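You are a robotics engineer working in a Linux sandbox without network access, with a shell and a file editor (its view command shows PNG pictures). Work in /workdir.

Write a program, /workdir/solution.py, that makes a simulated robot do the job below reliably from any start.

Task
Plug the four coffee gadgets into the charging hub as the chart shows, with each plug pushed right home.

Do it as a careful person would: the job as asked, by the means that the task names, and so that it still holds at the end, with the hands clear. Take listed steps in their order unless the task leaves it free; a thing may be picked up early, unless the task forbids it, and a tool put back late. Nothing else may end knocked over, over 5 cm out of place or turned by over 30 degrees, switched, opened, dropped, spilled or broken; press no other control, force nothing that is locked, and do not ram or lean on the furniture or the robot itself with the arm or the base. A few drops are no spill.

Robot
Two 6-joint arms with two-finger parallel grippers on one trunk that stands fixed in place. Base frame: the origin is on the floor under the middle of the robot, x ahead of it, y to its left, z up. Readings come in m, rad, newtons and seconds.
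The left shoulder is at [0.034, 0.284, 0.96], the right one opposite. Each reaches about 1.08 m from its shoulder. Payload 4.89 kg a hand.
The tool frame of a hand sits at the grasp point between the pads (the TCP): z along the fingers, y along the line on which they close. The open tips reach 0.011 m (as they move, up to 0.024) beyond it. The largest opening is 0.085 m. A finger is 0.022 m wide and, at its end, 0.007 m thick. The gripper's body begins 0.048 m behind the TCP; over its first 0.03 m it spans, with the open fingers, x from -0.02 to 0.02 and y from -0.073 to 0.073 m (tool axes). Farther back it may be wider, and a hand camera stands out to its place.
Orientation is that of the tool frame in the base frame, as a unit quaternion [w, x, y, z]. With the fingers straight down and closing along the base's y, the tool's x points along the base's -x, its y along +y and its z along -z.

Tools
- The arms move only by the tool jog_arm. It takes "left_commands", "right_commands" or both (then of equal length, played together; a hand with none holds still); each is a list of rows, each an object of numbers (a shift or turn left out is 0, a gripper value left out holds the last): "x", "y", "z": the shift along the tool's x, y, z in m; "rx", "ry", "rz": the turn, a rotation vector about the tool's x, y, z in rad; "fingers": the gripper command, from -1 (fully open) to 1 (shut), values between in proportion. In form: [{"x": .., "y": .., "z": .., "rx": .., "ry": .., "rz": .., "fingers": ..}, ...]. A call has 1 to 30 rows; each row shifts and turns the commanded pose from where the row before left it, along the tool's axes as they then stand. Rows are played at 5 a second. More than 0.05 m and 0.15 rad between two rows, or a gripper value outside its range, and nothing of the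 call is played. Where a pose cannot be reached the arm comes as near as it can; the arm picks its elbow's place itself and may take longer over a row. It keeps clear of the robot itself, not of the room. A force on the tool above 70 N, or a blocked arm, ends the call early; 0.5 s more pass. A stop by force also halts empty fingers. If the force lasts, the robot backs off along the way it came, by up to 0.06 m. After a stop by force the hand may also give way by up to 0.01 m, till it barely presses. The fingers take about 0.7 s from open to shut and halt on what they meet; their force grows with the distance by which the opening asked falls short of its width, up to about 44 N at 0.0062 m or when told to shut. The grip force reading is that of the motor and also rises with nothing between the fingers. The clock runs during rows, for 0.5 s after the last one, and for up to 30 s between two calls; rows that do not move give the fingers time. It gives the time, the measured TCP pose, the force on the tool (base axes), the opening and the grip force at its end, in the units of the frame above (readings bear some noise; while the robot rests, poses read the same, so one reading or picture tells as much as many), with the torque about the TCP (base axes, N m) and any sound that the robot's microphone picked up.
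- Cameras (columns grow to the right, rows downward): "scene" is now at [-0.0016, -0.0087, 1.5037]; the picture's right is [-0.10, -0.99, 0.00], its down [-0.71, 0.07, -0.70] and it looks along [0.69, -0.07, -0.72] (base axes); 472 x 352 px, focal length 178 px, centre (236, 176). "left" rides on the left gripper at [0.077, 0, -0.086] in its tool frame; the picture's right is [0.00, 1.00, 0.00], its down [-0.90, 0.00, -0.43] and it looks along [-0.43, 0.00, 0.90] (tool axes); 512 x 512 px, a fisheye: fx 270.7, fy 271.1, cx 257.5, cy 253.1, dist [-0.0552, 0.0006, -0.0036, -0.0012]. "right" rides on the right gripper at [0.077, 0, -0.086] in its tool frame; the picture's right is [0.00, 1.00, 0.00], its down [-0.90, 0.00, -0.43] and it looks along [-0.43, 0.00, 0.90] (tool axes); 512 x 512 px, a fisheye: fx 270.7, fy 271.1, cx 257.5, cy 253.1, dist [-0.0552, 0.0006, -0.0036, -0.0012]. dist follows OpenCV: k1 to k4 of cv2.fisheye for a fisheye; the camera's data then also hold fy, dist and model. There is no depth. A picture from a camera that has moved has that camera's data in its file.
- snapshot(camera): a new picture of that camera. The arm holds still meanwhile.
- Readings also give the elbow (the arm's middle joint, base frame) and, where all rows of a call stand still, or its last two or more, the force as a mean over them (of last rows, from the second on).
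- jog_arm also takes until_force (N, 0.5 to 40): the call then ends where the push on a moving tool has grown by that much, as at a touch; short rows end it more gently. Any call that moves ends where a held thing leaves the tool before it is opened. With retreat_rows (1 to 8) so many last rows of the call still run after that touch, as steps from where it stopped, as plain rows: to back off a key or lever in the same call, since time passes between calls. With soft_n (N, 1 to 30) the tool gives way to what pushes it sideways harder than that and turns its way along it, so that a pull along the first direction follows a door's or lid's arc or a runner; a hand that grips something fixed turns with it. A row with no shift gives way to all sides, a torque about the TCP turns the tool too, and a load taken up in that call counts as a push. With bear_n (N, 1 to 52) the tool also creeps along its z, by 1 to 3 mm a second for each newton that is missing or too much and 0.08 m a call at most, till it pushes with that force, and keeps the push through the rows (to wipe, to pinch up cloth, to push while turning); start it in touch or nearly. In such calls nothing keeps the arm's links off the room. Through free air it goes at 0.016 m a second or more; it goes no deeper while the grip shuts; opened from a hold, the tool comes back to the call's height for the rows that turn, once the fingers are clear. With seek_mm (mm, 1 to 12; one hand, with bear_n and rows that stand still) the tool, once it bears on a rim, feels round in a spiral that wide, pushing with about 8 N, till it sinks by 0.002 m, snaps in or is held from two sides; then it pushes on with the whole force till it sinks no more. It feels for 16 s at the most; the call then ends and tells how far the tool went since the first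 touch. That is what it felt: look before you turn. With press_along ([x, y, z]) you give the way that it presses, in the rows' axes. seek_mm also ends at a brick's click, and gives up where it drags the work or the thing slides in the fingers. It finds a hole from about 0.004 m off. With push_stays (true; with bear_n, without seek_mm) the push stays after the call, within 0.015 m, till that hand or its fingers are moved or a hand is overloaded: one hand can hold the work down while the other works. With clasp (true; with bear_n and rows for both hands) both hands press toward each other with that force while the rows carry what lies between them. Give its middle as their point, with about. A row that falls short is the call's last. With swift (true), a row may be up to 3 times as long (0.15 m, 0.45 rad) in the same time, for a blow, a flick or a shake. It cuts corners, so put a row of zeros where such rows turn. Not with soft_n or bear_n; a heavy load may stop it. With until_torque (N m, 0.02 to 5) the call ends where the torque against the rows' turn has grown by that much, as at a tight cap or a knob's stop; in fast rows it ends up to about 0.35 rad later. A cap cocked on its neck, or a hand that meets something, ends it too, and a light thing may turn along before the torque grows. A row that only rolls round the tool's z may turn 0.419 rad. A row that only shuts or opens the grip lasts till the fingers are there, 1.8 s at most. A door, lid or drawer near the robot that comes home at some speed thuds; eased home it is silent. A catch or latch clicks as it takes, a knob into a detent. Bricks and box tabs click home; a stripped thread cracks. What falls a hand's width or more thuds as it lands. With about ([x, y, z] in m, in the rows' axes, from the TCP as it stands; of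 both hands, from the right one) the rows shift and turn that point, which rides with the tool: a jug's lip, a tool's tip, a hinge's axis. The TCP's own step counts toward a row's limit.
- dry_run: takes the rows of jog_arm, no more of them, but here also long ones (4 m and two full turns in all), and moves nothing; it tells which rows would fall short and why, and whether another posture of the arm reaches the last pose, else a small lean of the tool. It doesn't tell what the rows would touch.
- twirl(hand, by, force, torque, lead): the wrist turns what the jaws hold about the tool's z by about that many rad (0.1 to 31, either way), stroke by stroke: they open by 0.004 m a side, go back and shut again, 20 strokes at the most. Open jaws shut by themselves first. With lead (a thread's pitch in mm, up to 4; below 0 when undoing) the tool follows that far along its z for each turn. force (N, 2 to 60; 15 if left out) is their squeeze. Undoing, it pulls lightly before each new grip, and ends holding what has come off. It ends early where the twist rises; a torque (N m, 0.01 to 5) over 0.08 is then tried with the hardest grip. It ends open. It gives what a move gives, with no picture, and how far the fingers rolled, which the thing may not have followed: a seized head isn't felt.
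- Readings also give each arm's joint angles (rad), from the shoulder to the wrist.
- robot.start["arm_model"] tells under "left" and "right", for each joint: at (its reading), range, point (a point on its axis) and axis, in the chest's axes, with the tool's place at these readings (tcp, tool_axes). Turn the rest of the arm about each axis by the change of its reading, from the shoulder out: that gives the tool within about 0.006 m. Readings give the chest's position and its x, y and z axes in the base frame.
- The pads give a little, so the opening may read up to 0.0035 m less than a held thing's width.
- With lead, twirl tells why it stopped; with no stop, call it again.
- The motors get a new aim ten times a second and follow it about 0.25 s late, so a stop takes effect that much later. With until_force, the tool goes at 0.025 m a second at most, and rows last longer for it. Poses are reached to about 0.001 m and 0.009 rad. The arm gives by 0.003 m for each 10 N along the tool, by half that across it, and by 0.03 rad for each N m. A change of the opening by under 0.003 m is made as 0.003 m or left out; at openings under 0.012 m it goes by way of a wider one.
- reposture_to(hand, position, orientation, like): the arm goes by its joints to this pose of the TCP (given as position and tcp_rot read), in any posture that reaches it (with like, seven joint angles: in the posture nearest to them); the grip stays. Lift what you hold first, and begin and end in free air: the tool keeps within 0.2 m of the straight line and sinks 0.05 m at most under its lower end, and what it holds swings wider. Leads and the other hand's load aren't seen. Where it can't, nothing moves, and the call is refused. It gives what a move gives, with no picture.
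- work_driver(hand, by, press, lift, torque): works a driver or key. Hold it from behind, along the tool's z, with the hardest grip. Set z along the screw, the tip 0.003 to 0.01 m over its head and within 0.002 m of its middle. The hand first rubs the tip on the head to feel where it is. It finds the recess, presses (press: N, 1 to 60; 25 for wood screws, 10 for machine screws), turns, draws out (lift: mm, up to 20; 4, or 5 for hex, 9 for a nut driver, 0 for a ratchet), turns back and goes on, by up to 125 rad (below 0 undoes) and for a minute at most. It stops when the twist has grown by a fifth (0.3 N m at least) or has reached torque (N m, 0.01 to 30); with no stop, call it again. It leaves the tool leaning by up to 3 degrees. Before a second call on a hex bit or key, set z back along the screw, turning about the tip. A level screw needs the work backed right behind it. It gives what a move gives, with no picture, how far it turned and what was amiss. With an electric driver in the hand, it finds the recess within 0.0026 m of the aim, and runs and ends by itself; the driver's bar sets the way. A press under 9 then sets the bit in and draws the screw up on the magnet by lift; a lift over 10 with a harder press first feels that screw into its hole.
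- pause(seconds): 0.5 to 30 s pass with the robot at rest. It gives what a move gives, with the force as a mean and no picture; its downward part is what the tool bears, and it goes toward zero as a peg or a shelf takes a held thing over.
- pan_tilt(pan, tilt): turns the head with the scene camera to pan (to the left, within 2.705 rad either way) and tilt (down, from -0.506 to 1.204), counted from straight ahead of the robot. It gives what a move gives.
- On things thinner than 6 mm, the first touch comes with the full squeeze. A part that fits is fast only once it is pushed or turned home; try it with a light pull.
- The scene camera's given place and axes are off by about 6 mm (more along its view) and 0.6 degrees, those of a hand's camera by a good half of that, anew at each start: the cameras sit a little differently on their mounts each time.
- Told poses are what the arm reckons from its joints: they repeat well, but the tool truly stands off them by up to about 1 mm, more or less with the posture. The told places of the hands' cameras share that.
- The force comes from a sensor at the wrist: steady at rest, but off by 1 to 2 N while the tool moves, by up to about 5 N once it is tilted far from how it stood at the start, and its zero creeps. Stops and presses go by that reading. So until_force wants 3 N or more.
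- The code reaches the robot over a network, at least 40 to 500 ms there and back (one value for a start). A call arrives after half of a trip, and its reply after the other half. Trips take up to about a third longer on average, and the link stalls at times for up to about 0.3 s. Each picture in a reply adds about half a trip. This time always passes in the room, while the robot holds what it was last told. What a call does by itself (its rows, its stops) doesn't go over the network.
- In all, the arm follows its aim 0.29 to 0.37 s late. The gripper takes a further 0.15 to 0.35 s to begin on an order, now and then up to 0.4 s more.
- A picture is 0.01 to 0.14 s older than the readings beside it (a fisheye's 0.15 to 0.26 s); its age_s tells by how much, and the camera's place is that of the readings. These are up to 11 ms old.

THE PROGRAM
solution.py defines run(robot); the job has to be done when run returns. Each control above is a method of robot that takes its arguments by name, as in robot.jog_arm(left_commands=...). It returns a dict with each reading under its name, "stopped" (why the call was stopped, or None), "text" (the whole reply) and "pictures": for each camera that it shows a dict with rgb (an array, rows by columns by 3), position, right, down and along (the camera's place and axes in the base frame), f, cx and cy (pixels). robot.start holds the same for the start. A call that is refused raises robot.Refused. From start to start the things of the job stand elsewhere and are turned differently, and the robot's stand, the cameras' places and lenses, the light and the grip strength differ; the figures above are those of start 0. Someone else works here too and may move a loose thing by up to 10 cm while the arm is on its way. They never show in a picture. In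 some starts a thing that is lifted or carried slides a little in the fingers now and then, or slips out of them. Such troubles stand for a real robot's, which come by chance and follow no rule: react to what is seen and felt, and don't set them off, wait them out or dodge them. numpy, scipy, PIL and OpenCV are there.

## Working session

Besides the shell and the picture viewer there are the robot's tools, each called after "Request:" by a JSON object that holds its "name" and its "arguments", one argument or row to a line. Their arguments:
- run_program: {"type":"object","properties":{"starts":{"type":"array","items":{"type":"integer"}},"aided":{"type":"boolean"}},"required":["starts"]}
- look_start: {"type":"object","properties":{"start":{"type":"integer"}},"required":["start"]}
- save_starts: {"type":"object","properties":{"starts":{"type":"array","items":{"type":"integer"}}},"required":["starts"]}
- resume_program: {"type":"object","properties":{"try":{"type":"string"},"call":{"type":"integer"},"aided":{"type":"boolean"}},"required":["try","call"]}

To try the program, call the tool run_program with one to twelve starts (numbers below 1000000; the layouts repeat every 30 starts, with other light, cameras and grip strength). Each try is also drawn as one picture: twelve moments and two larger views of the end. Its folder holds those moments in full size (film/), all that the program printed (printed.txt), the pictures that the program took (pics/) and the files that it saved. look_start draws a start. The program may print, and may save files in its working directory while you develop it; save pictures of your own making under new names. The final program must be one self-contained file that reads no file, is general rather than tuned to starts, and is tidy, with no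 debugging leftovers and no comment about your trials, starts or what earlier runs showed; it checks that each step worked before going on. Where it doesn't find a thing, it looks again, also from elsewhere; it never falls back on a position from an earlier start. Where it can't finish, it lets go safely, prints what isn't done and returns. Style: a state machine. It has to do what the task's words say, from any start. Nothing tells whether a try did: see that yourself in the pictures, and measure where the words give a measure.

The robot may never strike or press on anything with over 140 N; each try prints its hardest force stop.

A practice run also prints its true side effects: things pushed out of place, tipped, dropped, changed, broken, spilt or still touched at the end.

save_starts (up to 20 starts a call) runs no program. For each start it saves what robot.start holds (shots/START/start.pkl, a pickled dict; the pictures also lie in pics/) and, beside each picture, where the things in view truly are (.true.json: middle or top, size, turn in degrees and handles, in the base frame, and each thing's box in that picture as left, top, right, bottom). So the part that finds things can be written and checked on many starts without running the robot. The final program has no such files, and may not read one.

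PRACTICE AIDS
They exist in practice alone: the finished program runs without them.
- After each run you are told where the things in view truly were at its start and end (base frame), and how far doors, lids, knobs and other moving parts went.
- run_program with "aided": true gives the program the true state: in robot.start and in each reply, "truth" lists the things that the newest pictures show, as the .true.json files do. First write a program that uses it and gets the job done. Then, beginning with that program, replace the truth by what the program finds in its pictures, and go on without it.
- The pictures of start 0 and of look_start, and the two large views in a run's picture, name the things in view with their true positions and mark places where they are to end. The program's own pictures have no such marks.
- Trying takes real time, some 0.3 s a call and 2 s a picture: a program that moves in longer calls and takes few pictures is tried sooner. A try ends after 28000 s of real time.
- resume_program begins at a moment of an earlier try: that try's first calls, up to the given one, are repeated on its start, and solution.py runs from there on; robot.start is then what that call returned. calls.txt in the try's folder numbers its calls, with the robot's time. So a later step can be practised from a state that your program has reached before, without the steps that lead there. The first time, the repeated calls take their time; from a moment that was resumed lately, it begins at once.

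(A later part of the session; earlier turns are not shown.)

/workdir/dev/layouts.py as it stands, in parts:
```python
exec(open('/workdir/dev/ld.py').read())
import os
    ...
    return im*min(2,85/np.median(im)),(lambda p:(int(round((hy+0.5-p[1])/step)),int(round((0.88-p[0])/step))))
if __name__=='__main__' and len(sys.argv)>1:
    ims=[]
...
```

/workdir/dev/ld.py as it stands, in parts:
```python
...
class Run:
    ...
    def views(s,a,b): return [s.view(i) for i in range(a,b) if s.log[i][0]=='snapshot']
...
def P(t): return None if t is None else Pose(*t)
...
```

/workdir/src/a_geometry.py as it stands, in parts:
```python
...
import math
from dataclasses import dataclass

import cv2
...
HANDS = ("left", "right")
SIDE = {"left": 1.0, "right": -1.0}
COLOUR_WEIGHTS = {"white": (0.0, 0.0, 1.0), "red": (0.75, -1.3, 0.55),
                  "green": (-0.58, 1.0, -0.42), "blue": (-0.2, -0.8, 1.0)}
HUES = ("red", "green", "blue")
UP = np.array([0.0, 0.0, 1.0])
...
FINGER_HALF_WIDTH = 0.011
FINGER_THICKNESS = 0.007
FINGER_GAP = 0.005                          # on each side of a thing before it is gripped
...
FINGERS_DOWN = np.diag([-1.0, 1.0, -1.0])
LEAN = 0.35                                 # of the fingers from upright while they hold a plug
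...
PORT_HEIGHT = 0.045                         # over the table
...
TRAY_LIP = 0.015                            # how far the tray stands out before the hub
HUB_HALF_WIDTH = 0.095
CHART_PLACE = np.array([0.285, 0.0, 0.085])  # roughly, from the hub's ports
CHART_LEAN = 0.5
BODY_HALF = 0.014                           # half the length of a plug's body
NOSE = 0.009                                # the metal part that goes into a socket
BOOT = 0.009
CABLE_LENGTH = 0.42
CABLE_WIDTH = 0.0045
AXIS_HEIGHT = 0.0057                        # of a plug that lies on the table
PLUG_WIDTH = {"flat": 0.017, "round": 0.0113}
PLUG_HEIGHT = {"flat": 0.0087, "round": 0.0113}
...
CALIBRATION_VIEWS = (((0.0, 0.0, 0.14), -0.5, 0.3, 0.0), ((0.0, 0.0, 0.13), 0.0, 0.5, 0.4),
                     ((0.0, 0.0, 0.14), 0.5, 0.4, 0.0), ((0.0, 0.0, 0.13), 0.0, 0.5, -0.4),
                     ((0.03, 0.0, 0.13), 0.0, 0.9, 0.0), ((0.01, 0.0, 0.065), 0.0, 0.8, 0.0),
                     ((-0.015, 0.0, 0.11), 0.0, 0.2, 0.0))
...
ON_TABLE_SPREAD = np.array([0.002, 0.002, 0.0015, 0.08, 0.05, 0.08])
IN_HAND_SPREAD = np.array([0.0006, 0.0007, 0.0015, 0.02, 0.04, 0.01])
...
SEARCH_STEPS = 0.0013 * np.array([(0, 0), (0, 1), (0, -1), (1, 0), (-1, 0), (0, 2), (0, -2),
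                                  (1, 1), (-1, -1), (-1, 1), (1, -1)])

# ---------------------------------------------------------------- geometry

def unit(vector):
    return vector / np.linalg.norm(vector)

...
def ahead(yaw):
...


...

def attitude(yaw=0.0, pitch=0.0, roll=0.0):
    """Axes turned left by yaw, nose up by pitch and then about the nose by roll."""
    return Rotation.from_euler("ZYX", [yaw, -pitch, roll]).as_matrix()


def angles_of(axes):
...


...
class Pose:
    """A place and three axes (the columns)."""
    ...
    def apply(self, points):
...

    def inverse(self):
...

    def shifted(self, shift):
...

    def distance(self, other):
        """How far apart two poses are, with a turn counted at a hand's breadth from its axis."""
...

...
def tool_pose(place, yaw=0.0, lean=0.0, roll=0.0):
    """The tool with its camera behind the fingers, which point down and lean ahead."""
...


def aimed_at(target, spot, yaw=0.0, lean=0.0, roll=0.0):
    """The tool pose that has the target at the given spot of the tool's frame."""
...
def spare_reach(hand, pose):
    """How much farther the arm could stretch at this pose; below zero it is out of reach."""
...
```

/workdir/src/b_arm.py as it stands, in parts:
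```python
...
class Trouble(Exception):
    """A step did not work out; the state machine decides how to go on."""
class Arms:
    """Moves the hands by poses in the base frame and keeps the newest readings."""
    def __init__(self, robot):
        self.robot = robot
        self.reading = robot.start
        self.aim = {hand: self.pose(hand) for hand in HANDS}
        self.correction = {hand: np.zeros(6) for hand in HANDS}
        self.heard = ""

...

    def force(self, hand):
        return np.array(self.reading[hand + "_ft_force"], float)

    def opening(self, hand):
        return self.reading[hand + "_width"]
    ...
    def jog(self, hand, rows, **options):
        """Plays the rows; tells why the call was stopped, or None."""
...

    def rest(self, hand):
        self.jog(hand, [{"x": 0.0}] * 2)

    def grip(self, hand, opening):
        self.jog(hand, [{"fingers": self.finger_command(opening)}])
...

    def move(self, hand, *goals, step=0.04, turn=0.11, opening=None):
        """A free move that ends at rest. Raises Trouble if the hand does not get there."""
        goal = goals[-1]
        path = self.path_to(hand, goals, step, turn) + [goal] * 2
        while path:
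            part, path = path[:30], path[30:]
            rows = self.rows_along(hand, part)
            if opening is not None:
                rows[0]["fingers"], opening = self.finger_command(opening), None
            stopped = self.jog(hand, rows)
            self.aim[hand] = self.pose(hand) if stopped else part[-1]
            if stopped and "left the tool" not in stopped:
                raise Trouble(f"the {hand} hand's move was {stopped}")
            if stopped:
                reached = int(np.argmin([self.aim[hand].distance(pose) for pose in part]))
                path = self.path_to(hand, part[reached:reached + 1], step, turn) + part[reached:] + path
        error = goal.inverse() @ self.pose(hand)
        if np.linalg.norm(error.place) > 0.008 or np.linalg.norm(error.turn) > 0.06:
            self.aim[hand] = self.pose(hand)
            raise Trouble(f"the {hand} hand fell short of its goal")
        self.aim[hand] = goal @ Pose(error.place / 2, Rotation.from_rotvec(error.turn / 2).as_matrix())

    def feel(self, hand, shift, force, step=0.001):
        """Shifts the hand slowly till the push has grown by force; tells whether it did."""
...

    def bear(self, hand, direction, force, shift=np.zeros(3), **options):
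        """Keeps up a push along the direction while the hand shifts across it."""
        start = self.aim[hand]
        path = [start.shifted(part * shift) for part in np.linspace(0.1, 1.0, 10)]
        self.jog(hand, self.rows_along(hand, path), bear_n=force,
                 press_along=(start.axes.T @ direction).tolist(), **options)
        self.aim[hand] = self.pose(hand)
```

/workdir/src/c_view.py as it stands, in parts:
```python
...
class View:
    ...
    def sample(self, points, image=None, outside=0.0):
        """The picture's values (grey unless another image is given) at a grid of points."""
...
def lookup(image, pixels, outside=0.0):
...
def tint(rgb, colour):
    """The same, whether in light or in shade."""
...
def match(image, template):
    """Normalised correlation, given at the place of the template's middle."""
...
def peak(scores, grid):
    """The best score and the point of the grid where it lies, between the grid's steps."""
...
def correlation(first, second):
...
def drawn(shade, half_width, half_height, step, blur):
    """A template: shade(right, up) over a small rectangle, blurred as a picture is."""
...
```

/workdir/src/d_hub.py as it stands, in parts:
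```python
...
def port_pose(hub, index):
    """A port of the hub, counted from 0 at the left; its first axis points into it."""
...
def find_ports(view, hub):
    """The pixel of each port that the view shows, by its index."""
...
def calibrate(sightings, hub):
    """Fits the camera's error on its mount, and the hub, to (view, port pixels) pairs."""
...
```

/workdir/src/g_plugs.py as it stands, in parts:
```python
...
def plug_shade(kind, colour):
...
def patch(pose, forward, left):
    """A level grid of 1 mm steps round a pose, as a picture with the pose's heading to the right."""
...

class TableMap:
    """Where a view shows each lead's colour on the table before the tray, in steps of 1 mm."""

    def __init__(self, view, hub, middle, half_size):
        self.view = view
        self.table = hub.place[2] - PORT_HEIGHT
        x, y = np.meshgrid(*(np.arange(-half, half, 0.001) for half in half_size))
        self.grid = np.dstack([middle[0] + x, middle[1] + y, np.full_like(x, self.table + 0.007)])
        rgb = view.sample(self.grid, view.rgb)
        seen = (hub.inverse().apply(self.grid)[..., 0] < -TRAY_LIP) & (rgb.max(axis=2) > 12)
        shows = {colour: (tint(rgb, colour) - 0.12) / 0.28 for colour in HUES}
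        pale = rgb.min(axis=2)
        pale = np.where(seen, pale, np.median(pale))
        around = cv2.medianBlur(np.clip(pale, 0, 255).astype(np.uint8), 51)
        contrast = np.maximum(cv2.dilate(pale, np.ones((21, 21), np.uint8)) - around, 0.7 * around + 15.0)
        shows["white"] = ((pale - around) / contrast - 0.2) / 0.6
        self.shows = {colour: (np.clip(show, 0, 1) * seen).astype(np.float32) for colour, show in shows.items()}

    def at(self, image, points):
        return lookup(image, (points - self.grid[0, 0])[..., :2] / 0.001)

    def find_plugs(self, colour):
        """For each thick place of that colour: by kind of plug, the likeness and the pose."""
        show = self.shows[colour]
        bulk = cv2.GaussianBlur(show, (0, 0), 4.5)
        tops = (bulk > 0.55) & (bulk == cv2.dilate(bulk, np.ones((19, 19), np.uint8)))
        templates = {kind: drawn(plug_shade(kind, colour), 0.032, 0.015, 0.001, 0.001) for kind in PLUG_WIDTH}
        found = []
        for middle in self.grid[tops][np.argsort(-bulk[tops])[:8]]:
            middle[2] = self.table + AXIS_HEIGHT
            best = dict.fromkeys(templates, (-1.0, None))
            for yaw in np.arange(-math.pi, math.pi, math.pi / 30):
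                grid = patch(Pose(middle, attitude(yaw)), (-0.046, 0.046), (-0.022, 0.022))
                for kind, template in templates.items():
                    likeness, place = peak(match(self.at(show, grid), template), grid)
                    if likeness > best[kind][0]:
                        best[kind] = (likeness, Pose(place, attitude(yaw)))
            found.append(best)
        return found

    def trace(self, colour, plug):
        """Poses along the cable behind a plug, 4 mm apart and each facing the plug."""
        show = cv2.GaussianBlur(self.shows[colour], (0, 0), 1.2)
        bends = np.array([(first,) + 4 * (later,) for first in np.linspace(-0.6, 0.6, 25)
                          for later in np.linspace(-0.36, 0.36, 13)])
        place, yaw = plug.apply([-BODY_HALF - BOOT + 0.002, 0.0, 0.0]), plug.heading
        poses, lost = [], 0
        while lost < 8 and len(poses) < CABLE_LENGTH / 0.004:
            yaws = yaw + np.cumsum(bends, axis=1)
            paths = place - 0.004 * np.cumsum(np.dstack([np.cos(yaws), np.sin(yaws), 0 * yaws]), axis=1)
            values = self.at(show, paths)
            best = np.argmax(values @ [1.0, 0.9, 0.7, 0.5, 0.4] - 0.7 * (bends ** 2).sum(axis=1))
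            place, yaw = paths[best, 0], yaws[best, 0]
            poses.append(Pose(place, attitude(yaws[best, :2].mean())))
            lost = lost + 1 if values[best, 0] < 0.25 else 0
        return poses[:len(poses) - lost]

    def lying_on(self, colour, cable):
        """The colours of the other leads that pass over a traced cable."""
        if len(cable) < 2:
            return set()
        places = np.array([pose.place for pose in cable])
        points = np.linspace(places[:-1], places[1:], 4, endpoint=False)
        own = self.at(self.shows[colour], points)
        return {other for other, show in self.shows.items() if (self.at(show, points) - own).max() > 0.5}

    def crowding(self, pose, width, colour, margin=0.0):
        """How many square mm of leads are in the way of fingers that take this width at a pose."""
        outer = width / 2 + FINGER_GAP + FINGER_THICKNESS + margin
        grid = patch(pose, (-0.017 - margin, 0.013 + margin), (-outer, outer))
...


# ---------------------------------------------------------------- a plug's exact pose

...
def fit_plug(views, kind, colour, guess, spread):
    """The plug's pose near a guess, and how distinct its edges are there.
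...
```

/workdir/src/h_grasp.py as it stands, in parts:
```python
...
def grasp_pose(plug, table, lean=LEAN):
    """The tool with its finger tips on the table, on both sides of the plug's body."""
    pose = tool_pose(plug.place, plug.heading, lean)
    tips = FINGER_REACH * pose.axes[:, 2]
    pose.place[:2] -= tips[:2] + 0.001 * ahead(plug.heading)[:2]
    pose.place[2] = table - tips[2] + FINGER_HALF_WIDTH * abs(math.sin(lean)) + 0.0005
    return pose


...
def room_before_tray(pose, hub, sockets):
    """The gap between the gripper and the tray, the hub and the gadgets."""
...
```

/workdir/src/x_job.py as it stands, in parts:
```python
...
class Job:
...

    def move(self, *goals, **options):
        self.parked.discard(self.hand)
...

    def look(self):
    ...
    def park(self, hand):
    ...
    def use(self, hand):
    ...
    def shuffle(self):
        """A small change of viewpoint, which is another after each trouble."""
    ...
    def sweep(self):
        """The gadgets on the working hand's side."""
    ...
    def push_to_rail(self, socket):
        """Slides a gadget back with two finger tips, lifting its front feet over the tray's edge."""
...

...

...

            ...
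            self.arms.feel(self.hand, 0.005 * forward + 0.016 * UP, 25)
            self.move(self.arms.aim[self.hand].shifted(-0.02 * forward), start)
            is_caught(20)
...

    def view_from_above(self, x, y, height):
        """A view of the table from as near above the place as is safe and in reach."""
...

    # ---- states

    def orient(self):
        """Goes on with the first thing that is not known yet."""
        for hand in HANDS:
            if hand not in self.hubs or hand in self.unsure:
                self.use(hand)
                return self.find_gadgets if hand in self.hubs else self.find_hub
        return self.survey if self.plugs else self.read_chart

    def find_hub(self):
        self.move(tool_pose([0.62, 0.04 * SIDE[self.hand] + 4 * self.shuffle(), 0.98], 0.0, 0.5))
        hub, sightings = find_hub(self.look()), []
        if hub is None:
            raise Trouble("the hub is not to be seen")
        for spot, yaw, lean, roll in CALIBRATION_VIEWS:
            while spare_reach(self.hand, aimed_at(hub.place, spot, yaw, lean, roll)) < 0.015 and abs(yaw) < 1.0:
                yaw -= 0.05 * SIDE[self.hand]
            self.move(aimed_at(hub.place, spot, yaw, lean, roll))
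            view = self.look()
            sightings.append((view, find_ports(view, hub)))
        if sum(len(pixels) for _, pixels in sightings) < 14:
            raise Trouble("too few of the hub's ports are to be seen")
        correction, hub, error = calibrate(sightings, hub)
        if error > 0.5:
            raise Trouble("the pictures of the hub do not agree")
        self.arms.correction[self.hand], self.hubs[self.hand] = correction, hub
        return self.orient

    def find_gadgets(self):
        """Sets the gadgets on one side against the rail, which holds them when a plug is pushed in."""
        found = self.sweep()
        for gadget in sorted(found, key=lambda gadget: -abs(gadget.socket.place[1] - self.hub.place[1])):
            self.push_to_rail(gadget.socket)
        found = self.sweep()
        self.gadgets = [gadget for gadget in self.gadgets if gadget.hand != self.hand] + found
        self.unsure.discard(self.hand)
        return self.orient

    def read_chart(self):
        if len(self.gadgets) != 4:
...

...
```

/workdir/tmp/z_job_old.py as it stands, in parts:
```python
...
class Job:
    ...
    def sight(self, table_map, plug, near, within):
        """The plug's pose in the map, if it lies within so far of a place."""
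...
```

View /workdir/tmp/m.png

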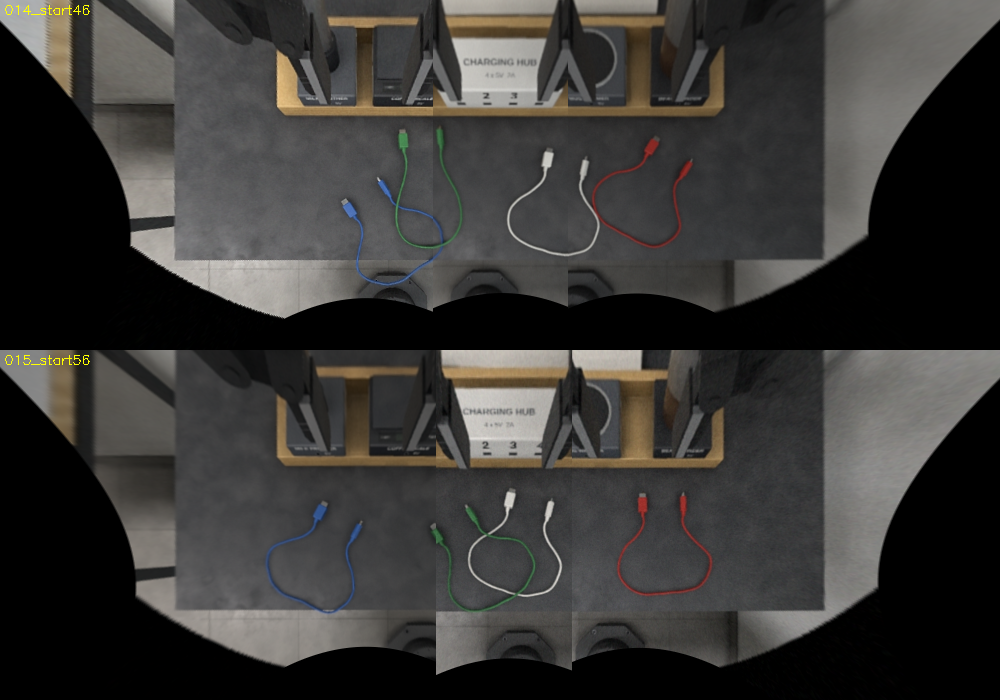

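```bash
cd /workdir && python - <<'E'
p='src/a_geometry.py'; s=open(p).read()
s=s.replace('''HUB_HALF_WIDTH = 0.095
''','''HUB_HALF_WIDTH = 0.095
TABLE_DEPTH = 0.28                          # before the hub
TABLE_HALF_WIDTH = 0.64
''')
s=s.replace('''CABLE_WIDTH = 0.0045
''','''CABLE_WIDTH = 0.0045
TRACE_STEP = 0.004
''')
s=s.replace('''

# ---------------------------------------------------------------- geometry
''','''MAP_SPACING = 0.27                          # between the three views of the table
CARRY_HEIGHT = 0.07
MOST_TRIES = 7                              # of handling one plug
MOST_TROUBLES = 25


# ---------------------------------------------------------------- geometry
''',1)
s=s.replace('''def attitude(''','''def gaps(points, start, end):
    """How far each point is from a stretch, seen from above."""
    points, along = points[:, :2] - start[:2], (end - start)[:2]
    part = np.clip(points @ along / (along @ along + 1e-12), 0, 1)
    return np.linalg.norm(points - part[:, None] * along, axis=1)


def attitude(''',1)
open(p,'w').write(s)

p='src/b_arm.py'; s=open(p).read()
s=s.replace('''    def move(self, hand, *goals, step=0.04, turn=0.11, opening=None):
        """A free move that ends at rest. Raises Trouble if the hand does not get there."""''','''    def move(self, hand, *goals, step=0.04, turn=0.11, opening=None, **limits):
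        """A move that ends at rest. Raises Trouble if the hand does not get there."""''')
s=s.replace("stopped = self.jog(hand, rows)\n","stopped = self.jog(hand, rows, **limits)\n")
a=s.index('    def bear(self'); s=s[:a].rstrip()+'\n'
s=s.replace('''    def force(self, hand):
        return np.array(self.reading[hand + "_ft_force"], float)

''','').replace('''    def rest(self, hand):
        self.jog(hand, [{"x": 0.0}] * 2)

''','')
open(p,'w').write(s)

p='src/g_plugs.py'; s=open(p).read()
a=s.index('class TableMap:'); b=s.index('# ---------------------------------------------------------------- a plug\'s exact pose')
s=s[:a]+'''class TableMap:
    """Where a view shows each lead's colour on the table before the tray, in steps of 1 mm."""

    def __init__(self, view, hub, middle, half_size):
        self.view = view
        self.table = hub.place[2] - PORT_HEIGHT
        x, y = np.meshgrid(*(np.arange(-half, half, 0.001) for half in half_size))
        self.grid = np.dstack([middle[0] + x, middle[1] + y, np.full_like(x, self.table + 0.006)])
        rgb = view.sample(self.grid, view.rgb)
        forward, aside, _ = np.moveaxis(hub.inverse().apply(self.grid), 2, 0)
        seen = (forward < -TRAY_LIP) & (rgb.max(axis=2) > 12)
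        on_table = seen & (forward > -TABLE_DEPTH) & (np.abs(aside) < TABLE_HALF_WIDTH)
        shows = {colour: (tint(rgb, colour) - 0.12) / 0.28 * seen for colour in HUES}
        pale = rgb.min(axis=2)
        pale = np.where(on_table, pale, np.median(pale))
        around = cv2.medianBlur(np.clip(pale, 0, 255).astype(np.uint8), 51)
        contrast = np.maximum(cv2.dilate(pale, np.ones((21, 21), np.uint8)) - around, 0.7 * around + 15.0)
        shows["white"] = ((pale - around) / contrast - 0.2) / 0.6
        self.shows = {colour: np.clip(show, 0, 1).astype(np.float32) for colour, show in shows.items()}

    def at(self, image, points):
        return lookup(image, (points - self.grid[0, 0])[..., :2] / 0.001)

    def points(self, colour):
        """The places that show a colour, one for every 4 square mm."""
        return self.grid[::2, ::2][self.shows[colour][::2, ::2] > 0.5]

    def find_plugs(self, colour):
        """For each thick place of that colour: by kind of plug, the likeness and the pose."""
        show = self.shows[colour]
        bulk = cv2.GaussianBlur(show, (0, 0), 4.5)
        tops = (bulk > 0.55) & (bulk == cv2.dilate(bulk, np.ones((19, 19), np.uint8)))
        templates = {kind: drawn(plug_shade(kind, colour), 0.032, 0.015, 0.001, 0.001) for kind in PLUG_WIDTH}
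        found = []
        for middle in self.grid[tops][np.argsort(-bulk[tops])[:8]]:
            middle[2] = self.table + AXIS_HEIGHT
            best = dict.fromkeys(templates, (-1.0, None))
            for yaw in np.arange(-math.pi, math.pi, math.pi / 30):
                grid = patch(Pose(middle, attitude(yaw)), (-0.046, 0.046), (-0.022, 0.022))
                for kind, template in templates.items():
                    likeness, place = peak(match(self.at(show, grid), template), grid)
                    if likeness > best[kind][0]:
                        best[kind] = (likeness, Pose(place, attitude(yaw)))
            found.append(best)
        return found

    def trace(self, colour, plug):
        """Poses along the cable behind a plug, each facing the plug."""
        show = cv2.GaussianBlur(self.shows[colour], (0, 0), 1.2)
        bends = np.array([(first,) + 4 * (later,) for first in np.linspace(-0.6, 0.6, 25)
                          for later in np.linspace(-0.36, 0.36, 13)])
        place, yaw = plug.apply([-BODY_HALF - BOOT + 0.002, 0.0, 0.0]), plug.heading
        poses, lost = [], 0
        while lost < 8 and len(poses) < CABLE_LENGTH / TRACE_STEP:
            yaws = yaw + np.cumsum(bends, axis=1)
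            paths = place - TRACE_STEP * np.cumsum(np.dstack([np.cos(yaws), np.sin(yaws), 0 * yaws]), axis=1)
            values = self.at(show, paths)
            best = np.argmax(values @ [1.0, 0.9, 0.7, 0.5, 0.4] - 0.7 * (bends ** 2).sum(axis=1))
            place, yaw = paths[best, 0], yaws[best, 0]
            poses.append(Pose(place, attitude(yaws[best, :2].mean())))
            lost = lost + 1 if values[best, 0] < 0.25 else 0
        return poses[:len(poses) - lost]

    def crossings(self, colour, cable):
        """For each other lead that passes over a traced cable, the indices at which it does."""
        if len(cable) < 2:
            return {}
        places = np.array([pose.place for pose in cable])
        points = np.linspace(places[:-1], places[1:], 4, endpoint=False)
        own = self.at(self.shows[colour], points)
        over = {other: ((self.at(show, points) - own) > 0.5).any(axis=0) for other, show in self.shows.items()}
        return {other: np.flatnonzero(hits) for other, hits in over.items() if hits.any()}

    def centred(self, colour, pose):
        """The pose moved sideways onto the cable or plug of that colour, or None if none is near."""
        grid = patch(pose, (-0.006, 0.006), (-0.011, 0.011))
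        weights = self.at(self.shows[colour], grid)
        if weights.sum() < 25:
            return None
        middle = np.average(grid.reshape(-1, 3), axis=0, weights=weights.ravel())
        return pose.shifted((middle - pose.place) @ pose.axes[:, 1] * pose.axes[:, 1])


def shows_plug(view, colour, socket):
    """Whether a view shows a plug's body of that colour before a socket."""
    rgb = view.sample(patch(socket, (-0.024, -0.008), (-0.002, 0.002)), view.rgb)
    if colour == "white":
        return np.median(rgb.min(axis=2)) > 1.3 * np.median(view.grey)
    return np.median(tint(rgb, colour)) > 0.16


'''+s[b:]
open(p,'w').write(s)

p='src/h_grasp.py'; s=open(p).read()
s=s.replace("tips[:2] + 0.001 * ahead","tips[:2] + 0.004 * ahead")
s=s.replace('''"""The tool with its finger tips on the table, on both sides of the plug's body."""''','''"""The tool with its finger tips on the table, on both sides of a plug or a cable."""''')
s+='''

def crowding(litter, pose, width):
    """How many square mm of the litter are in the way of fingers that take this width at a pose."""
    forward, left, _ = np.abs(pose.inverse().apply(litter) + [0.004, 0.0, 0.0]).T
    return 4.0 * np.sum((forward < FINGER_HALF_WIDTH + 0.004) & (left < width / 2 + FINGER_GAP + FINGER_THICKNESS))
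'''
open(p,'w').write(s)
E
python - <<'E'
p='/workdir/src/x_job.py'; s=open(p).read()
head='''

# ---------------------------------------------------------------- what is known

@dataclass
class Gadget:
    hand: str                   # the one on its side of the hub
    socket: Pose
    label: np.ndarray


@dataclass(eq=False)
class Plug:
    colour: str
    kind: str
    port: int
    gadget: Gadget
    home: bool = False
    tries: int = 0
    put_aside: bool = False
    lies: Pose = None                               # on the table, as last seen
    cable: list = field(default_factory=list)       # as far as it can be followed from here
    under: dict = field(default_factory=dict)       # see TableMap.crossings
    bad_grasps: list = field(default_factory=list)  # the places at which it could not be taken

    def __str__(self):
        return f"the {self.kind} {self.colour} plug"


@dataclass
class Shift:
    """How a plug is to be moved on the table."""
    hand: str
    hold: Pose                  # on its body or cable
    width: float
    lean: float
    held: Pose                  # the plug in the tool's frame
    spot: Pose


class Scene:
    """The hub, the gadgets and the leads as they were last seen, and what can be done with them."""

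    def __init__(self):
        self.hubs = {}          # as each arm reckons it
        self.gadgets = []
        self.plugs = []
        self.litter = {}        # by colour, the places on the table that show it

    @property
    def hub(self):
        return next(iter(self.hubs.values()))

    def table(self, hand):
        return self.hubs[hand].place[2] - PORT_HEIGHT

    def socket_of(self, plug, hand=None):
        if plug.kind == "round":
            return plug.gadget.socket
        return port_pose(self.hubs[hand] if hand else self.hub, plug.port)

    def lead(self, colour):
        return [plug for plug in self.plugs if plug.colour == colour]

    def other_end(self, plug):
        return next(end for end in self.lead(plug.colour) if end is not plug)

    def has_little_slack(self, plug):
        return abs(plug.gadget.socket.place[1] - port_pose(self.hub, plug.port).place[1]) > 0.22

    def lying_on(self, colour):
        """The colours of the leads that pass over this one and still have a loose end."""
        return {other for plug in self.lead(colour) for other in plug.under
                if any(end.lies is not None for end in self.lead(other))}

    def update(self, maps):
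        """Takes each part of the table from the map that saw it most nearly from above."""
        def nearest(y):
            return np.argmin([np.abs(y - each.view.pose.place[1]) for each in maps], axis=0)

        def is_near(table_map, place):
            return any(maps[nearest(place[1] + margin)] is table_map for margin in (-0.01, 0.01))

        for colour in COLOUR_WEIGHTS:
            points = [table_map.points(colour) for table_map in maps]
            self.litter[colour] = np.vstack([each[nearest(each[:, 1]) == k] for k, each in enumerate(points)])
            found = [(table_map, kinds) for table_map in maps for kinds in table_map.find_plugs(colour)
                     if is_near(table_map, kinds["round"][1].place)]
            options = []
            for plug in self.lead(colour):
                socket = self.socket_of(plug)
                sure = 0.82 if plug.home else 0.68
                stays = plug.home and shows_plug(maps[nearest(socket.place[1])].view, colour, socket)
                options.append([(0.0, None, None)] + [
                    (kinds[plug.kind][0] - 0.5, kinds[plug.kind][1], table_map) for table_map, kinds in found
                    if kinds[plug.kind][0] > sure and not stays and self.is_loose(colour, kinds[plug.kind][1])])
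            pairs = [(a, b) for a, b in itertools.product(*options)
                     if a[1] is None or b[1] is None or np.linalg.norm(a[1].place - b[1].place) > 0.012]
            for plug, (_, pose, table_map) in zip(self.lead(colour), max(pairs, key=lambda p: p[0][0] + p[1][0])):
                plug.lies, plug.home = pose, plug.home and pose is None
                plug.cable = [] if pose is None else table_map.trace(colour, pose)
                plug.under = {} if pose is None else table_map.crossings(colour, plug.cable)

    def is_loose(self, colour, pose):
        """Whether a thing that looks like a plug is away from the plugs of that colour that are home."""
        return all(np.linalg.norm((pose.place - self.socket_of(plug).place)[:2]) > 0.035
                   for plug in self.lead(colour) if plug.home)

    def litter_for(self, plug, steps):
        """The places that show any lead, but for this plug and so many steps of its cable."""
        own = self.litter[plug.colour]
        own = own[gaps(own, *plug.lies.apply([[-BODY_HALF, 0, 0], [BODY_HALF, 0, 0]])) > PLUG_WIDTH[plug.kind] / 2 + 0.004]
        for pose in plug.cable[:steps]:
            own = own[gaps(own, pose.place, pose.place) > CABLE_WIDTH + 0.002]
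        others = np.vstack([points for colour, points in self.litter.items() if colour != plug.colour])
        nose = plug.lies.apply([[BODY_HALF, 0, 0], [BODY_HALF + NOSE, 0, 0]])
        return np.vstack([own, others[gaps(others, *nose) > 0.007]])

    def is_open(self, hand, pose):
        """Whether the tool can stand at a pose by the table, and above it."""
        forward, aside, _ = self.hub.inverse().apply(pose.place)
        return (forward > 0.01 - TABLE_DEPTH and abs(aside) < TABLE_HALF_WIDTH
                and min(spare_reach(hand, pose), spare_reach(hand, pose.shifted(0.1 * UP))) > 0.01
                and room_before_tray(pose, self.hub, [gadget.socket for gadget in self.gadgets]) > 0.003)

    def hand_for(self, plug, lies):
        """The hand that can best take a plug from this pose to its socket, or None."""
        def spare(hand):
            socket = self.socket_of(plug, hand)
            at_socket = tool_pose(socket.apply([-0.025, 0.0, 0.02]), socket.heading, LEAN)
            return min(spare_reach(hand, at_socket), spare_reach(hand, grasp_pose(lies, self.table(hand))))

        hands = [hand for hand in (HANDS if plug.kind == "flat" else [plug.gadget.hand])
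                 if spare(hand) > 0.01 and self.is_open(hand, grasp_pose(lies, self.table(hand)))]
        return max(hands, key=spare, default=None)

    def hindrance(self, plug, steps, hold, width):
        """What speaks against taking a plug, or its cable so many steps behind it."""
        failures = sum(np.linalg.norm(place - hold.place) < 0.012 for place in plug.bad_grasps)
        return crowding(self.litter_for(plug, steps + 7), hold, width) + 200 * failures

    def free_spots(self, plug, wish, avoid):
        """Poses from which the plug could be put in, with their costs, the cheapest first.

        With avoid (a place and some litter), the way from that place must not cross that litter.
        """
        litter, other_end = self.litter_for(plug, 25), self.other_end(plug)
        spots = []
        for forward, aside in itertools.product(np.arange(0.06 - TABLE_DEPTH, -0.07, 0.015),
                                                np.arange(0.04 - TABLE_HALF_WIDTH, TABLE_HALF_WIDTH - 0.04, 0.015)):
            place = np.r_[self.hub.apply([forward, aside, 0.0])[:2], plug.lies.place[2]]
            if other_end.home and np.linalg.norm(place - self.socket_of(other_end).place) > CABLE_LENGTH - 0.05:
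                continue
            if avoid and gaps(avoid[1], place, avoid[0]).min() < 0.01:
                continue
            for yaw in (0.0, 0.5, -0.5, 1.0, -1.0, 1.5, -1.5):
                clearance = gaps(litter, place - 0.03 * ahead(yaw), place + 0.015 * ahead(yaw)).min(initial=1.0)
                cost = np.linalg.norm((place - wish)[:2]) + 8 * max(0.0, 0.03 - clearance) + 0.03 * yaw ** 2
                spots.append((cost, Pose(place, attitude(yaw))))
        spots.sort(key=lambda pair: pair[0])
        return list(itertools.islice((pair for pair in spots if self.hand_for(plug, pair[1])), 300))

    def plan_shift(self, plug, wish, avoid=None):
        """The easiest way to bring a plug to a free spot near a wished place, or None."""
        holds = [(0, plug.lies, PLUG_WIDTH[plug.kind], 0.0)]
        holds += [(steps, pose, CABLE_WIDTH, BODY_HALF + BOOT + TRACE_STEP * steps)
                  for steps, pose in enumerate(plug.cable[:45]) if steps >= 3]
        holds = [(0.002 * self.hindrance(plug, *hold[:3]) + 1.5 * hold[3], *hold[1:]) for hold in holds]
        spots = self.free_spots(plug, wish, avoid)
        best = (math.inf, None)
        for hold_cost, pose, width, behind in sorted(holds, key=lambda hold: hold[0]):
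            for hand, lean in itertools.product(HANDS, (0.0, LEAN, -LEAN)):
                for flip in (0.0, math.pi):
                    hold = Pose(pose.place, attitude(pose.heading + flip))
                    grasp = grasp_pose(hold, self.table(hand), lean)
                    grasp_cost = hold_cost + 0.1 * abs(lean) + 0.02 * abs(hold.heading) - 0.02 * spare_reach(hand, grasp)
                    if not spots or grasp_cost + spots[0][0] > best[0] or not self.is_open(hand, grasp):
                        continue
                    held = grasp.inverse() @ pose.shifted(behind * pose.axes[:, 0])
                    cost, spot = next((pair for pair in spots if self.is_open(hand, pair[1] @ held.inverse())),
                                      (math.inf, None))
                    if grasp_cost + cost < best[0]:
                        best = (grasp_cost + cost, Shift(hand, hold, width, lean, held, spot))
        return best[1]

    def turn_of(self, plug):
        """Sorts the plugs. The leads with little slack go first, since they cannot go round another."""
        covered = len(self.lying_on(plug.colour) - {end.colour for end in self.plugs if not self.has_little_slack(end)})
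        if self.has_little_slack(plug):
            return 0, plug.kind == "flat", covered, plug.port
        return 1, covered, plug.port, abs(plug.lies.place[1] - self.hub.place[1])

    def plan_parting(self, first, second):
        """For two leads that are hooked into each other: the plug to lay back, and how."""
        def first_dip(plug):
            return plug.under.get(second if plug.colour == first else first, [math.inf])[0]

        for plug in sorted(self.lead(first) + self.lead(second), key=first_dip):
            if first_dip(plug) < math.inf:
                other = second if plug.colour == first else first
                over = [end.cable[k].place for end in self.lead(other) for k in end.under.get(plug.colour, [])]
                stretch = np.array([pose.place for pose in plug.cable[:first_dip(plug)]]).reshape(-1, 3)
                if any(np.any(gaps(stretch, place, place) < 0.008) for place in over):
                    anchor = stretch[max(len(stretch) - 8, 0)]
                    return plug, self.plan_shift(plug, plug.lies.place, (anchor, self.litter[other]))
        return None, None

    def plan_clearing(self, plug):
        """The plug of another lead that has to be moved before this one is carried, and how."""
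        for colour in sorted(self.lying_on(plug.colour)):
            if plug.colour in self.lying_on(colour):
                end, shift = self.plan_parting(plug.colour, colour)
            else:
                side = SIDE[self.lead(colour)[0].gadget.hand]
                end = min((end for end in self.lead(colour) if end.lies is not None),
                          key=lambda end: side * end.lies.place[1])
                in_way = gaps(self.litter[colour], plug.lies.place, self.socket_of(plug).place).min() < 0.01
                waits = self.has_little_slack(end) and self.other_end(end).home and not end.put_aside
                wish = self.hub.apply([0.1 - TABLE_DEPTH, side * (TABLE_HALF_WIDTH - 0.09), 0.0])
                shift = self.plan_shift(end, wish) if in_way or waits else None
            if shift and end.tries < 3:
                return end, shift
        return None, None


# ---------------------------------------------------------------- the job

class Job:
    """The state machine: each state is a method that returns the next one."""

    def __init__(self, robot):
        self.arms = Arms(robot)
        self.scene = Scene()
        self.hand = "right"         # the one at work; the other is parked
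        self.parked = set()
        self.unsure = set(HANDS)    # the sides on which the gadgets have to be looked for
        self.troubles = 0
        self.plug = None            # the one being handled
        self.held = None            # its pose in the tool's frame
        self.shift = None           # how it is being moved on the table, if it is
        self.socket = None          # the one that it is lined up with

    # ---- helpers

    @property
    def hub(self):
        return self.scene.hubs[self.hand]

    @property
    def table(self):
        return self.scene.table(self.hand)

    @property
    def aim(self):
        return self.arms.aim[self.hand]

'''
mid=s[s.index("    def move(self, *goals"):s.index("    # ---- states")].replace("self.arms.aim[self.hand]","self.aim")
mid+='''    def sight(self, view, half_size, within):
        """Finds the plug anew in a view, near where it was seen last."""
        plug = self.plug
        table_map = TableMap(view, self.hub, plug.lies.place, (half_size, half_size))
        found = [kinds[plug.kind] for kinds in table_map.find_plugs(plug.colour)]
        found = [pair for pair in found if pair[0] > 0.65 and plug.lies.distance(pair[1]) < within]
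        if not found:
            raise Trouble(f"{plug} is not where it was")
        plug.lies = max(found, key=lambda pair: pair[0])[1]

    def hover(self, grasp, width):
        """Opens the fingers for this width over a grasp, and looks."""
        self.move(grasp.shifted(0.105 * UP), grasp.shifted(0.065 * UP), opening=width + 2 * FINGER_GAP)
        return self.look()

    def take(self, grasp, width):
        """Lowers the fingers till they are just clear of the table, and shuts them on this width."""
        self.move(grasp.shifted(0.016 * UP), step=0.02)
        if self.arms.feel(self.hand, -0.0185 * UP, 4):
            if self.arms.pose(self.hand).place[2] > grasp.place[2] + 0.006:
                raise Trouble("something is under the fingers")
            self.move(self.aim.shifted(0.0012 * UP))
        self.arms.grip(self.hand, 0.0)
        self.check_hold(width)

    def check_hold(self, width):
        if not -0.0036 < self.arms.opening(self.hand) - width < 0.0025:
            raise Trouble(f"the fingers do not hold {self.plug}")

    def tool_before(self, socket, gap, lift=0.0):
        """The tool pose that has the held plug's tip this far before a socket."""
        plug = socket.shifted(-(BODY_HALF + NOSE + gap) * socket.axes[:, 0] + lift * UP)
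        return plug @ self.held.inverse()

    def depth_in(self, socket):
        tip = (self.arms.pose(self.hand) @ self.held).apply([BODY_HALF + NOSE, 0.0, 0.0])
        return (tip - socket.place) @ socket.axes[:, 0]

    def tow(self, *goals):
        """Carries the plug; a lead whose other end is home must not be pulled taut."""
        limits = {"until_force": 8} if self.scene.other_end(self.plug).home else {}
        self.move(*goals, step=0.02, turn=0.08, **limits)

'''
states='''    # ---- states

    def orient(self):
        """Goes on with the first thing that is not known yet."""
        for hand in HANDS:
            if hand not in self.scene.hubs or hand in self.unsure:
                self.use(hand)
                return self.find_gadgets if hand in self.scene.hubs else self.find_hub
        return self.survey if self.scene.plugs else self.read_chart

    def find_hub(self):
        self.move(tool_pose([0.62, 0.04 * SIDE[self.hand] + 4 * self.shuffle(), 0.98], 0.0, 0.5))
        hub, sightings = find_hub(self.look()), []
        if hub is None:
            raise Trouble("the hub is not to be seen")
        for spot, yaw, lean, roll in CALIBRATION_VIEWS:
            while spare_reach(self.hand, aimed_at(hub.place, spot, yaw, lean, roll)) < 0.015 and abs(yaw) < 1.0:
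                yaw -= 0.05 * SIDE[self.hand]
            self.move(aimed_at(hub.place, spot, yaw, lean, roll))
            view = self.look()
            sightings.append((view, find_ports(view, hub)))
        if sum(len(pixels) for _, pixels in sightings) < 14:
            raise Trouble("too few of the hub's ports are to be seen")
        correction, hub, error = calibrate(sightings, hub)
        if error > 0.5:
            raise Trouble("the pictures of the hub do not agree")
        self.arms.correction[self.hand], self.scene.hubs[self.hand] = correction, hub
        return self.orient

    def find_gadgets(self):
        """Sets the gadgets on one side against the rail, which holds them when a plug is pushed in."""
        for gadget in sorted(self.sweep(), key=lambda gadget: -abs(gadget.socket.place[1] - self.hub.place[1])):
            self.push_to_rail(gadget.socket)
        found, known = self.sweep(), self.scene.gadgets
        if self.scene.plugs:
            for gadget in found:
                same = max(known, key=lambda other: correlation(other.label, gadget.label))
                same.hand, same.socket = gadget.hand, gadget.socket
        else:
            self.scene.gadgets = [gadget for gadget in known if gadget.hand != self.hand] + found
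        self.unsure.discard(self.hand)
        return self.orient

    def read_chart(self):
        gadgets = self.scene.gadgets
        if len(gadgets) != 4:
            self.unsure.update(HANDS)
            raise Trouble(f"{len(gadgets)} gadgets were found instead of four")
        approach = tool_pose(self.hub.apply([-0.115, self.shuffle(), 0.25]), self.hub.heading, 0.9)
        self.move(approach, tool_pose(self.hub.apply([0.015, self.shuffle(), 0.25]), self.hub.heading, 1.25))
        rows = read_chart(self.look(), self.hub, [gadget.label for gadget in gadgets])
        self.move(approach)
        if rows is None:
            raise Trouble("the chart cannot be read")
        self.scene.plugs = [Plug(colour, kind, port, gadgets[index])
                            for port, (colour, index) in enumerate(rows) for kind in PLUG_WIDTH]
        return self.orient

    def survey(self):
        first, maps = SIDE[self.hand], []
        for aside in (first, 0.0, -first):
            if aside == -first:
                self.use(HANDS[1 - HANDS.index(self.hand)])
            y = self.hub.place[1] + MAP_SPACING * aside + self.shuffle()
            view = self.view_from_above(self.hub.place[0], y, 0.225)
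            maps.append(TableMap(view, self.hub, view.pose.place, (0.18, 0.4)))
        self.scene.update(maps)
        return self.choose

    def choose(self):
        scene = self.scene
        loose = [plug for plug in scene.plugs if not plug.home and plug.tries < MOST_TRIES]
        if not loose:
            return None
        seen = [plug for plug in loose if plug.lies is not None]
        if not seen:
            loose[0].tries += 1
            raise Trouble(f"{loose[0]} is not to be seen")
        plug = min(seen, key=scene.turn_of)
        self.plug, self.shift = scene.plan_clearing(plug)
        if self.shift:
            self.plug.put_aside = scene.other_end(self.plug).home
        else:
            self.plug, hand = plug, scene.hand_for(plug, plug.lies)
            if hand is None or scene.hindrance(plug, 0, plug.lies, PLUG_WIDTH[plug.kind]) > 30:
                self.shift = scene.plan_shift(plug, plug.lies.apply([-0.04, 0.0, 0.0]))
            if hand is None and self.shift is None:
                plug.tries = MOST_TRIES
                raise Trouble(f"{plug} is out of reach")
        self.plug.tries += 1
        self.use(self.shift.hand if self.shift else hand)
        return self.catch if self.shift else self.pick

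    def catch(self):
        """Takes a plug, or its cable, so as to move it on the table."""
        shift = self.shift
        self.plug.bad_grasps.append(shift.hold.place)
        view = self.hover(grasp_pose(shift.hold, self.table, shift.lean), shift.width)
        hold = TableMap(view, self.hub, shift.hold.place, (0.06, 0.06)).centred(self.plug.colour, shift.hold)
        if hold is None:
            raise Trouble(f"{self.plug} is not where it was")
        self.take(grasp_pose(hold, self.table, shift.lean), shift.width)
        self.plug.bad_grasps.clear()
        self.held = shift.held
        return self.lay_down

    def lay_down(self):
        """A plug that hangs by its cable is drawn backward onto the spot, so that it lies straight."""
        spot = self.shift.spot
        goal = spot @ self.held.inverse()
        run_up = (0.045 if self.shift.width == CABLE_WIDTH else -0.02) * spot.axes[:, 0]
        lifted = Pose(np.r_[self.aim.place[:2], goal.place[2] + CARRY_HEIGHT], self.aim.axes)
        self.tow(lifted, goal.shifted(run_up + CARRY_HEIGHT * UP), goal.shifted(0.014 * UP))
        self.arms.feel(self.hand, -0.014 * UP, 4)
        return self.let_go

    def pick(self):
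        """Takes a plug by its body, so as to put it in."""
        plug, width = self.plug, PLUG_WIDTH[self.plug.kind]
        plug.bad_grasps.append(plug.lies.place)
        above = self.view_from_above(*plug.lies.place[:2], 0.16)
        self.sight(above, 0.1, 0.04)
        near = self.hover(grasp_pose(plug.lies, self.table), width)
        self.sight(near, 0.07, 0.025)
        plug.lies, _ = fit_plug([above, near], plug.kind, plug.colour, plug.lies, ON_TABLE_SPREAD)
        self.take(grasp_pose(plug.lies, self.table), width)
        plug.bad_grasps.clear()
        tool = self.arms.pose(self.hand)
        axes = attitude(angles_of(tool.axes @ FINGERS_DOWN)[0], angles_of(plug.lies.axes)[1])
        self.held = Pose(tool.inverse().apply(plug.lies.place) * [1, 0, 1], tool.axes.T @ axes)
        return self.carry

    def carry(self):
        self.socket = self.scene.socket_of(self.plug, self.hand)
        lifted = self.aim.shifted(CARRY_HEIGHT * UP)
        before = self.tool_before(self.socket, 0.07, 0.035)
        clear = lifted.shifted([min(before.place[0] - lifted.place[0], 0.0), 0.0, 0.0])
        self.tow(lifted, clear, before, self.tool_before(self.socket, 0.09, 0.015))
        return self.line_up

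    def line_up(self):
        """Sees how the plug sits in the fingers and, from close by, where the socket is."""
        plug = self.plug
        self.check_hold(PLUG_WIDTH[plug.kind])
        view, tool = self.look(), self.arms.pose(self.hand)
        self.held = tool.inverse() @ fit_plug([view], plug.kind, plug.colour, tool @ self.held, IN_HAND_SPREAD)[0]
        self.move(self.tool_before(self.socket, 0.022), step=0.02)
        place = (find_port if plug.kind == "flat" else find_socket)(self.look(), self.socket, 0.006)
        if place is None:
            self.unsure.update([self.hand] if plug.kind == "round" else [])
            raise Trouble(f"the socket for {plug} is not where it was")
        self.socket = Pose(place, self.socket.axes)
        return self.push_home

    def push_home(self):
        """Tries the socket's mouth with light pushes till the nose enters, then pushes till it snaps."""
        socket, forward = self.socket, self.socket.axes[:, 0]
        self.arms.heard = ""
        for left, up in SEARCH_STEPS:
            if left or up:
                self.move(self.aim.shifted(-(self.depth_in(socket) + 0.003) * forward))
            self.move(self.tool_before(socket.shifted(socket.axes @ [0.0, left, up]), 0.003), step=0.01)
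            self.check_hold(PLUG_WIDTH[self.plug.kind])
            self.arms.feel(self.hand, 0.012 * forward, 10)
            if self.depth_in(socket) > 0.003:
                break
        else:
            raise Trouble(f"{self.plug} does not enter its socket")
        for force in (22, 32):
            if "snap" not in self.arms.heard:
                self.arms.feel(self.hand, 0.029 * forward, force)
        if "snap" not in self.arms.heard:
            self.unsure.update([self.hand] if self.plug.kind == "round" else [])
            raise Trouble(f"{self.plug} does not snap in")
        self.plug.home = True
        return self.let_go

    def let_go(self):
        self.held = self.socket = self.shift = None
        self.arms.grip(self.hand, min(self.arms.opening(self.hand), 0.03) + 0.012)
        away = self.aim.shifted(0.03 * UP - 0.03 * self.aim.axes[:, 2])
        self.move(away, away.shifted([-0.05, 0.0, 0.05]), step=0.02)
        return self.orient

    def recover(self):
        """After a trouble: lays down what is still held, and takes the hand out of the way."""
        if self.held is not None and self.socket is not None and self.arms.opening(self.hand) > 0.005:
            socket, self.socket = self.socket, None
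            self.move(self.aim.shifted(-0.04 * socket.axes[:, 0]), step=0.01)
            for _, spot in self.scene.free_spots(self.plug, self.aim.place, None):
                if self.scene.is_open(self.hand, spot @ self.held.inverse()):
                    self.shift = Shift(self.hand, None, PLUG_WIDTH[self.plug.kind], LEAN, self.held, spot)
                    return self.lay_down
        if self.held is not None:
            self.held = None
            self.arms.feel(self.hand, (self.table + 0.03 - self.aim.place[2]) * UP, 4, 0.004)
        return self.let_go
'''
open(p,'w').write(head+mid+states)
p='/workdir/src/a_geometry.py'; s=open(p).read()
s=s.replace("from dataclasses import dataclass\n","from dataclasses import dataclass, field\n"); open(p,'w').write(s)
E
cat > src/y_run.py <<'E'


def run(robot):
    job = Job(robot)
    state = job.orient
    while state is not None:
        try:
            state = state()
        except (Trouble, robot.Refused) as trouble:
            print(f"Trouble: {trouble}.")
            job.troubles += 1
            state = job.recover if job.troubles < MOST_TROUBLES else None
    job.finish()
E
cat >> src/x_job.py <<'E'

    def finish(self):
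        """Takes the hands clear and tells what is not done."""
        for hand in (self.hand, *HANDS):
            try:
                self.park(hand)
            except Trouble as trouble:
                print(f"Trouble: {trouble}.")
        undone = [str(plug) for plug in self.scene.plugs if not plug.home] if self.scene.plugs else ["any plug"]
        print("Not plugged in: " + ", ".join(undone) + "." if undone else "All eight plugs are home.")
E
cat > dev/plan.py <<'E'
exec(open('/workdir/dev/ld.py').read())
_s=open('/workdir/src/x_job.py').read(); exec(compile(_s,'/workdir/src/x_job.py','exec'))
exec(open('/workdir/dev/layouts.py').read().split('\n',1)[1].replace("__name__=='__main__'","False"))
def scene_at(R,span):
    a,b,name,m,m2=span
    S=Scene(); S.hubs=R.hub; hy=S.hub.place[1]
    G=sorted([P(g) for g in m['gadgets']],key=lambda g:-g.place[1])
    S.gadgets=[Gadget('left' if g.place[1]>hy else 'right',g,None) for g in G]
    S.plugs=[Plug(c,k,i,S.gadgets[i],home=(k,c) in m['home']) for i,c in enumerate(['white','blue','red','green']) for k in PLUG_WIDTH]
    V=R.views(a,b); S.maps=[TableMap(v,R.hub[v.hand],v.pose.place,(0.18,0.4)) for v in V]; S.update(S.maps)
    return S,V
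E
cat > tmp/t21.py <<'E'
exec(open('/workdir/dev/plan.py').read())
for run in runs:
    R=Run(run); t0=time.time(); S,V=scene_at(R,[s for s in R.spans if s[2]=='survey'][0]); t1=time.time()
    seen=[p for p in S.plugs if p.lies is not None]; plug=min(seen,key=S.turn_of); e,sh=S.plan_clearing(plug)
    print(run[9:],len(seen),[len(p.cable) for p in S.plugs],{c[0]:''.join(o[0] for o in S.lying_on(c)) for c in COLOUR_WEIGHTS if S.lying_on(c)},
      [(p.kind[0]+p.colour[0],S.hand_for(p,p.lies) is not None,int(S.hindrance(p,0,p.lies,PLUG_WIDTH[p.kind]))) for p in seen if S.hand_for(p,p.lies) is None or S.hindrance(p,0,p.lies,PLUG_WIDTH[p.kind])>0],plug.kind[0]+plug.colour[0],sh and (str(e),sh.spot.place),'%.1f %.1f'%(t1-t0,time.time()-t1))
E
python tmp/t21.py
```

```text
30 8 [105, 105, 105, 105, 105, 105, 105, 105] {'g': 'b'} [] rw None 1.9 0.0
32 8 [105, 105, 105, 105, 105, 105, 105, 105] {'w': 'g'} [] rg None 2.0 0.0
33 8 [105, 105, 105, 105, 105, 105, 105, 44] {'b': 'g'} [('fb', True, 48)] rw None 2.1 0.0
35 8 [33, 63, 105, 105, 105, 105, 105, 105] {} [('rg', False, 0)] rw None 1.8 0.0
36 8 [105, 105, 105, 105, 105, 105, 105, 105] {'w': 'g'} [('rg', True, 16)] rg None 1.9 0.0
37 8 [105, 105, 105, 105, 105, 105, 105, 105] {} [] rw None 1.9 0.0
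39 8 [105, 105, 105, 105, 105, 104, 105, 105] {'r': 'w', 'g': 'b', 'b': 'g'} [('rg', True, 8)] rw None 1.8 0.0
42 8 [105, 105, 105, 105, 105, 105, 105, 105] {'g': 'b', 'b': 'g'} [] rw None 1.6 0.0
43 8 [105, 105, 105, 105, 105, 105, 105, 105] {'r': 'w'} [('rw', False, 0)] rw None 2.0 0.0
44 8 [105, 105, 105, 105, 105, 105, 105, 105] {'w': 'r', 'b': 'g'} [] rw None 1.8 0.0
45 8 [105, 105, 105, 105, 105, 105, 105, 88] {'g': 'b'} [('rb', True, 56)] rw None 1.9 0.0
46 8 [105, 105, 105, 105, 105, 105, 105, 105] {'b': 'g'} [('rw', False, 0)] rw None 1.7 0.0
47 8 [66, 42, 105, 105, 105, 105, 105, 105] {'g': 'w'} [] rw None 1.8 0.0
48 8 [105, 105, 105, 105, 105, 105, 105, 105] {'g': 'w'} [] rw None 1.9 0.0
50 8 [105, 105, 105, 105, 105, 105, 105, 105] {'w': 'gr', 'g': 'w'} [] rw ('the flat white plug', array([0.75, 0.07, 0.75])) 2.2 0.4
51 8 [50, 37, 105, 105, 105, 105, 104, 105] {'g': 'bw', 'b': 'g'} [('rb', True, 16)] rw None 2.2 0.0
52 8 [44, 35, 105, 105, 105, 105, 105, 105] {} [] rw None 1.5 0.0
54 8 [105, 105, 105, 105, 105, 105, 105, 105] {'r': 'w', 'g': 'b', 'b': 'g'} [] rw None 2.0 0.0
55 8 [105, 105, 105, 105, 105, 105, 105, 105] {'w': 'g'} [] rg None 1.7 0.0
56 8 [105, 105, 105, 105, 105, 105, 105, 105] {'w': 'g'} [] rg None 2.0 0.0
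57 8 [105, 105, 105, 105, 105, 105, 105, 105] {'w': 'g', 'g': 'w'} [] rw None 1.5 0.1
58 8 [31, 59, 105, 105, 105, 105, 105, 105] {'g': 'w'} [('fw', True, 148)] rw None 2.1 0.0
59 8 [105, 105, 105, 105, 105, 105, 105, 105] {'w': 'r'} [] rw None 1.7 0.0
```

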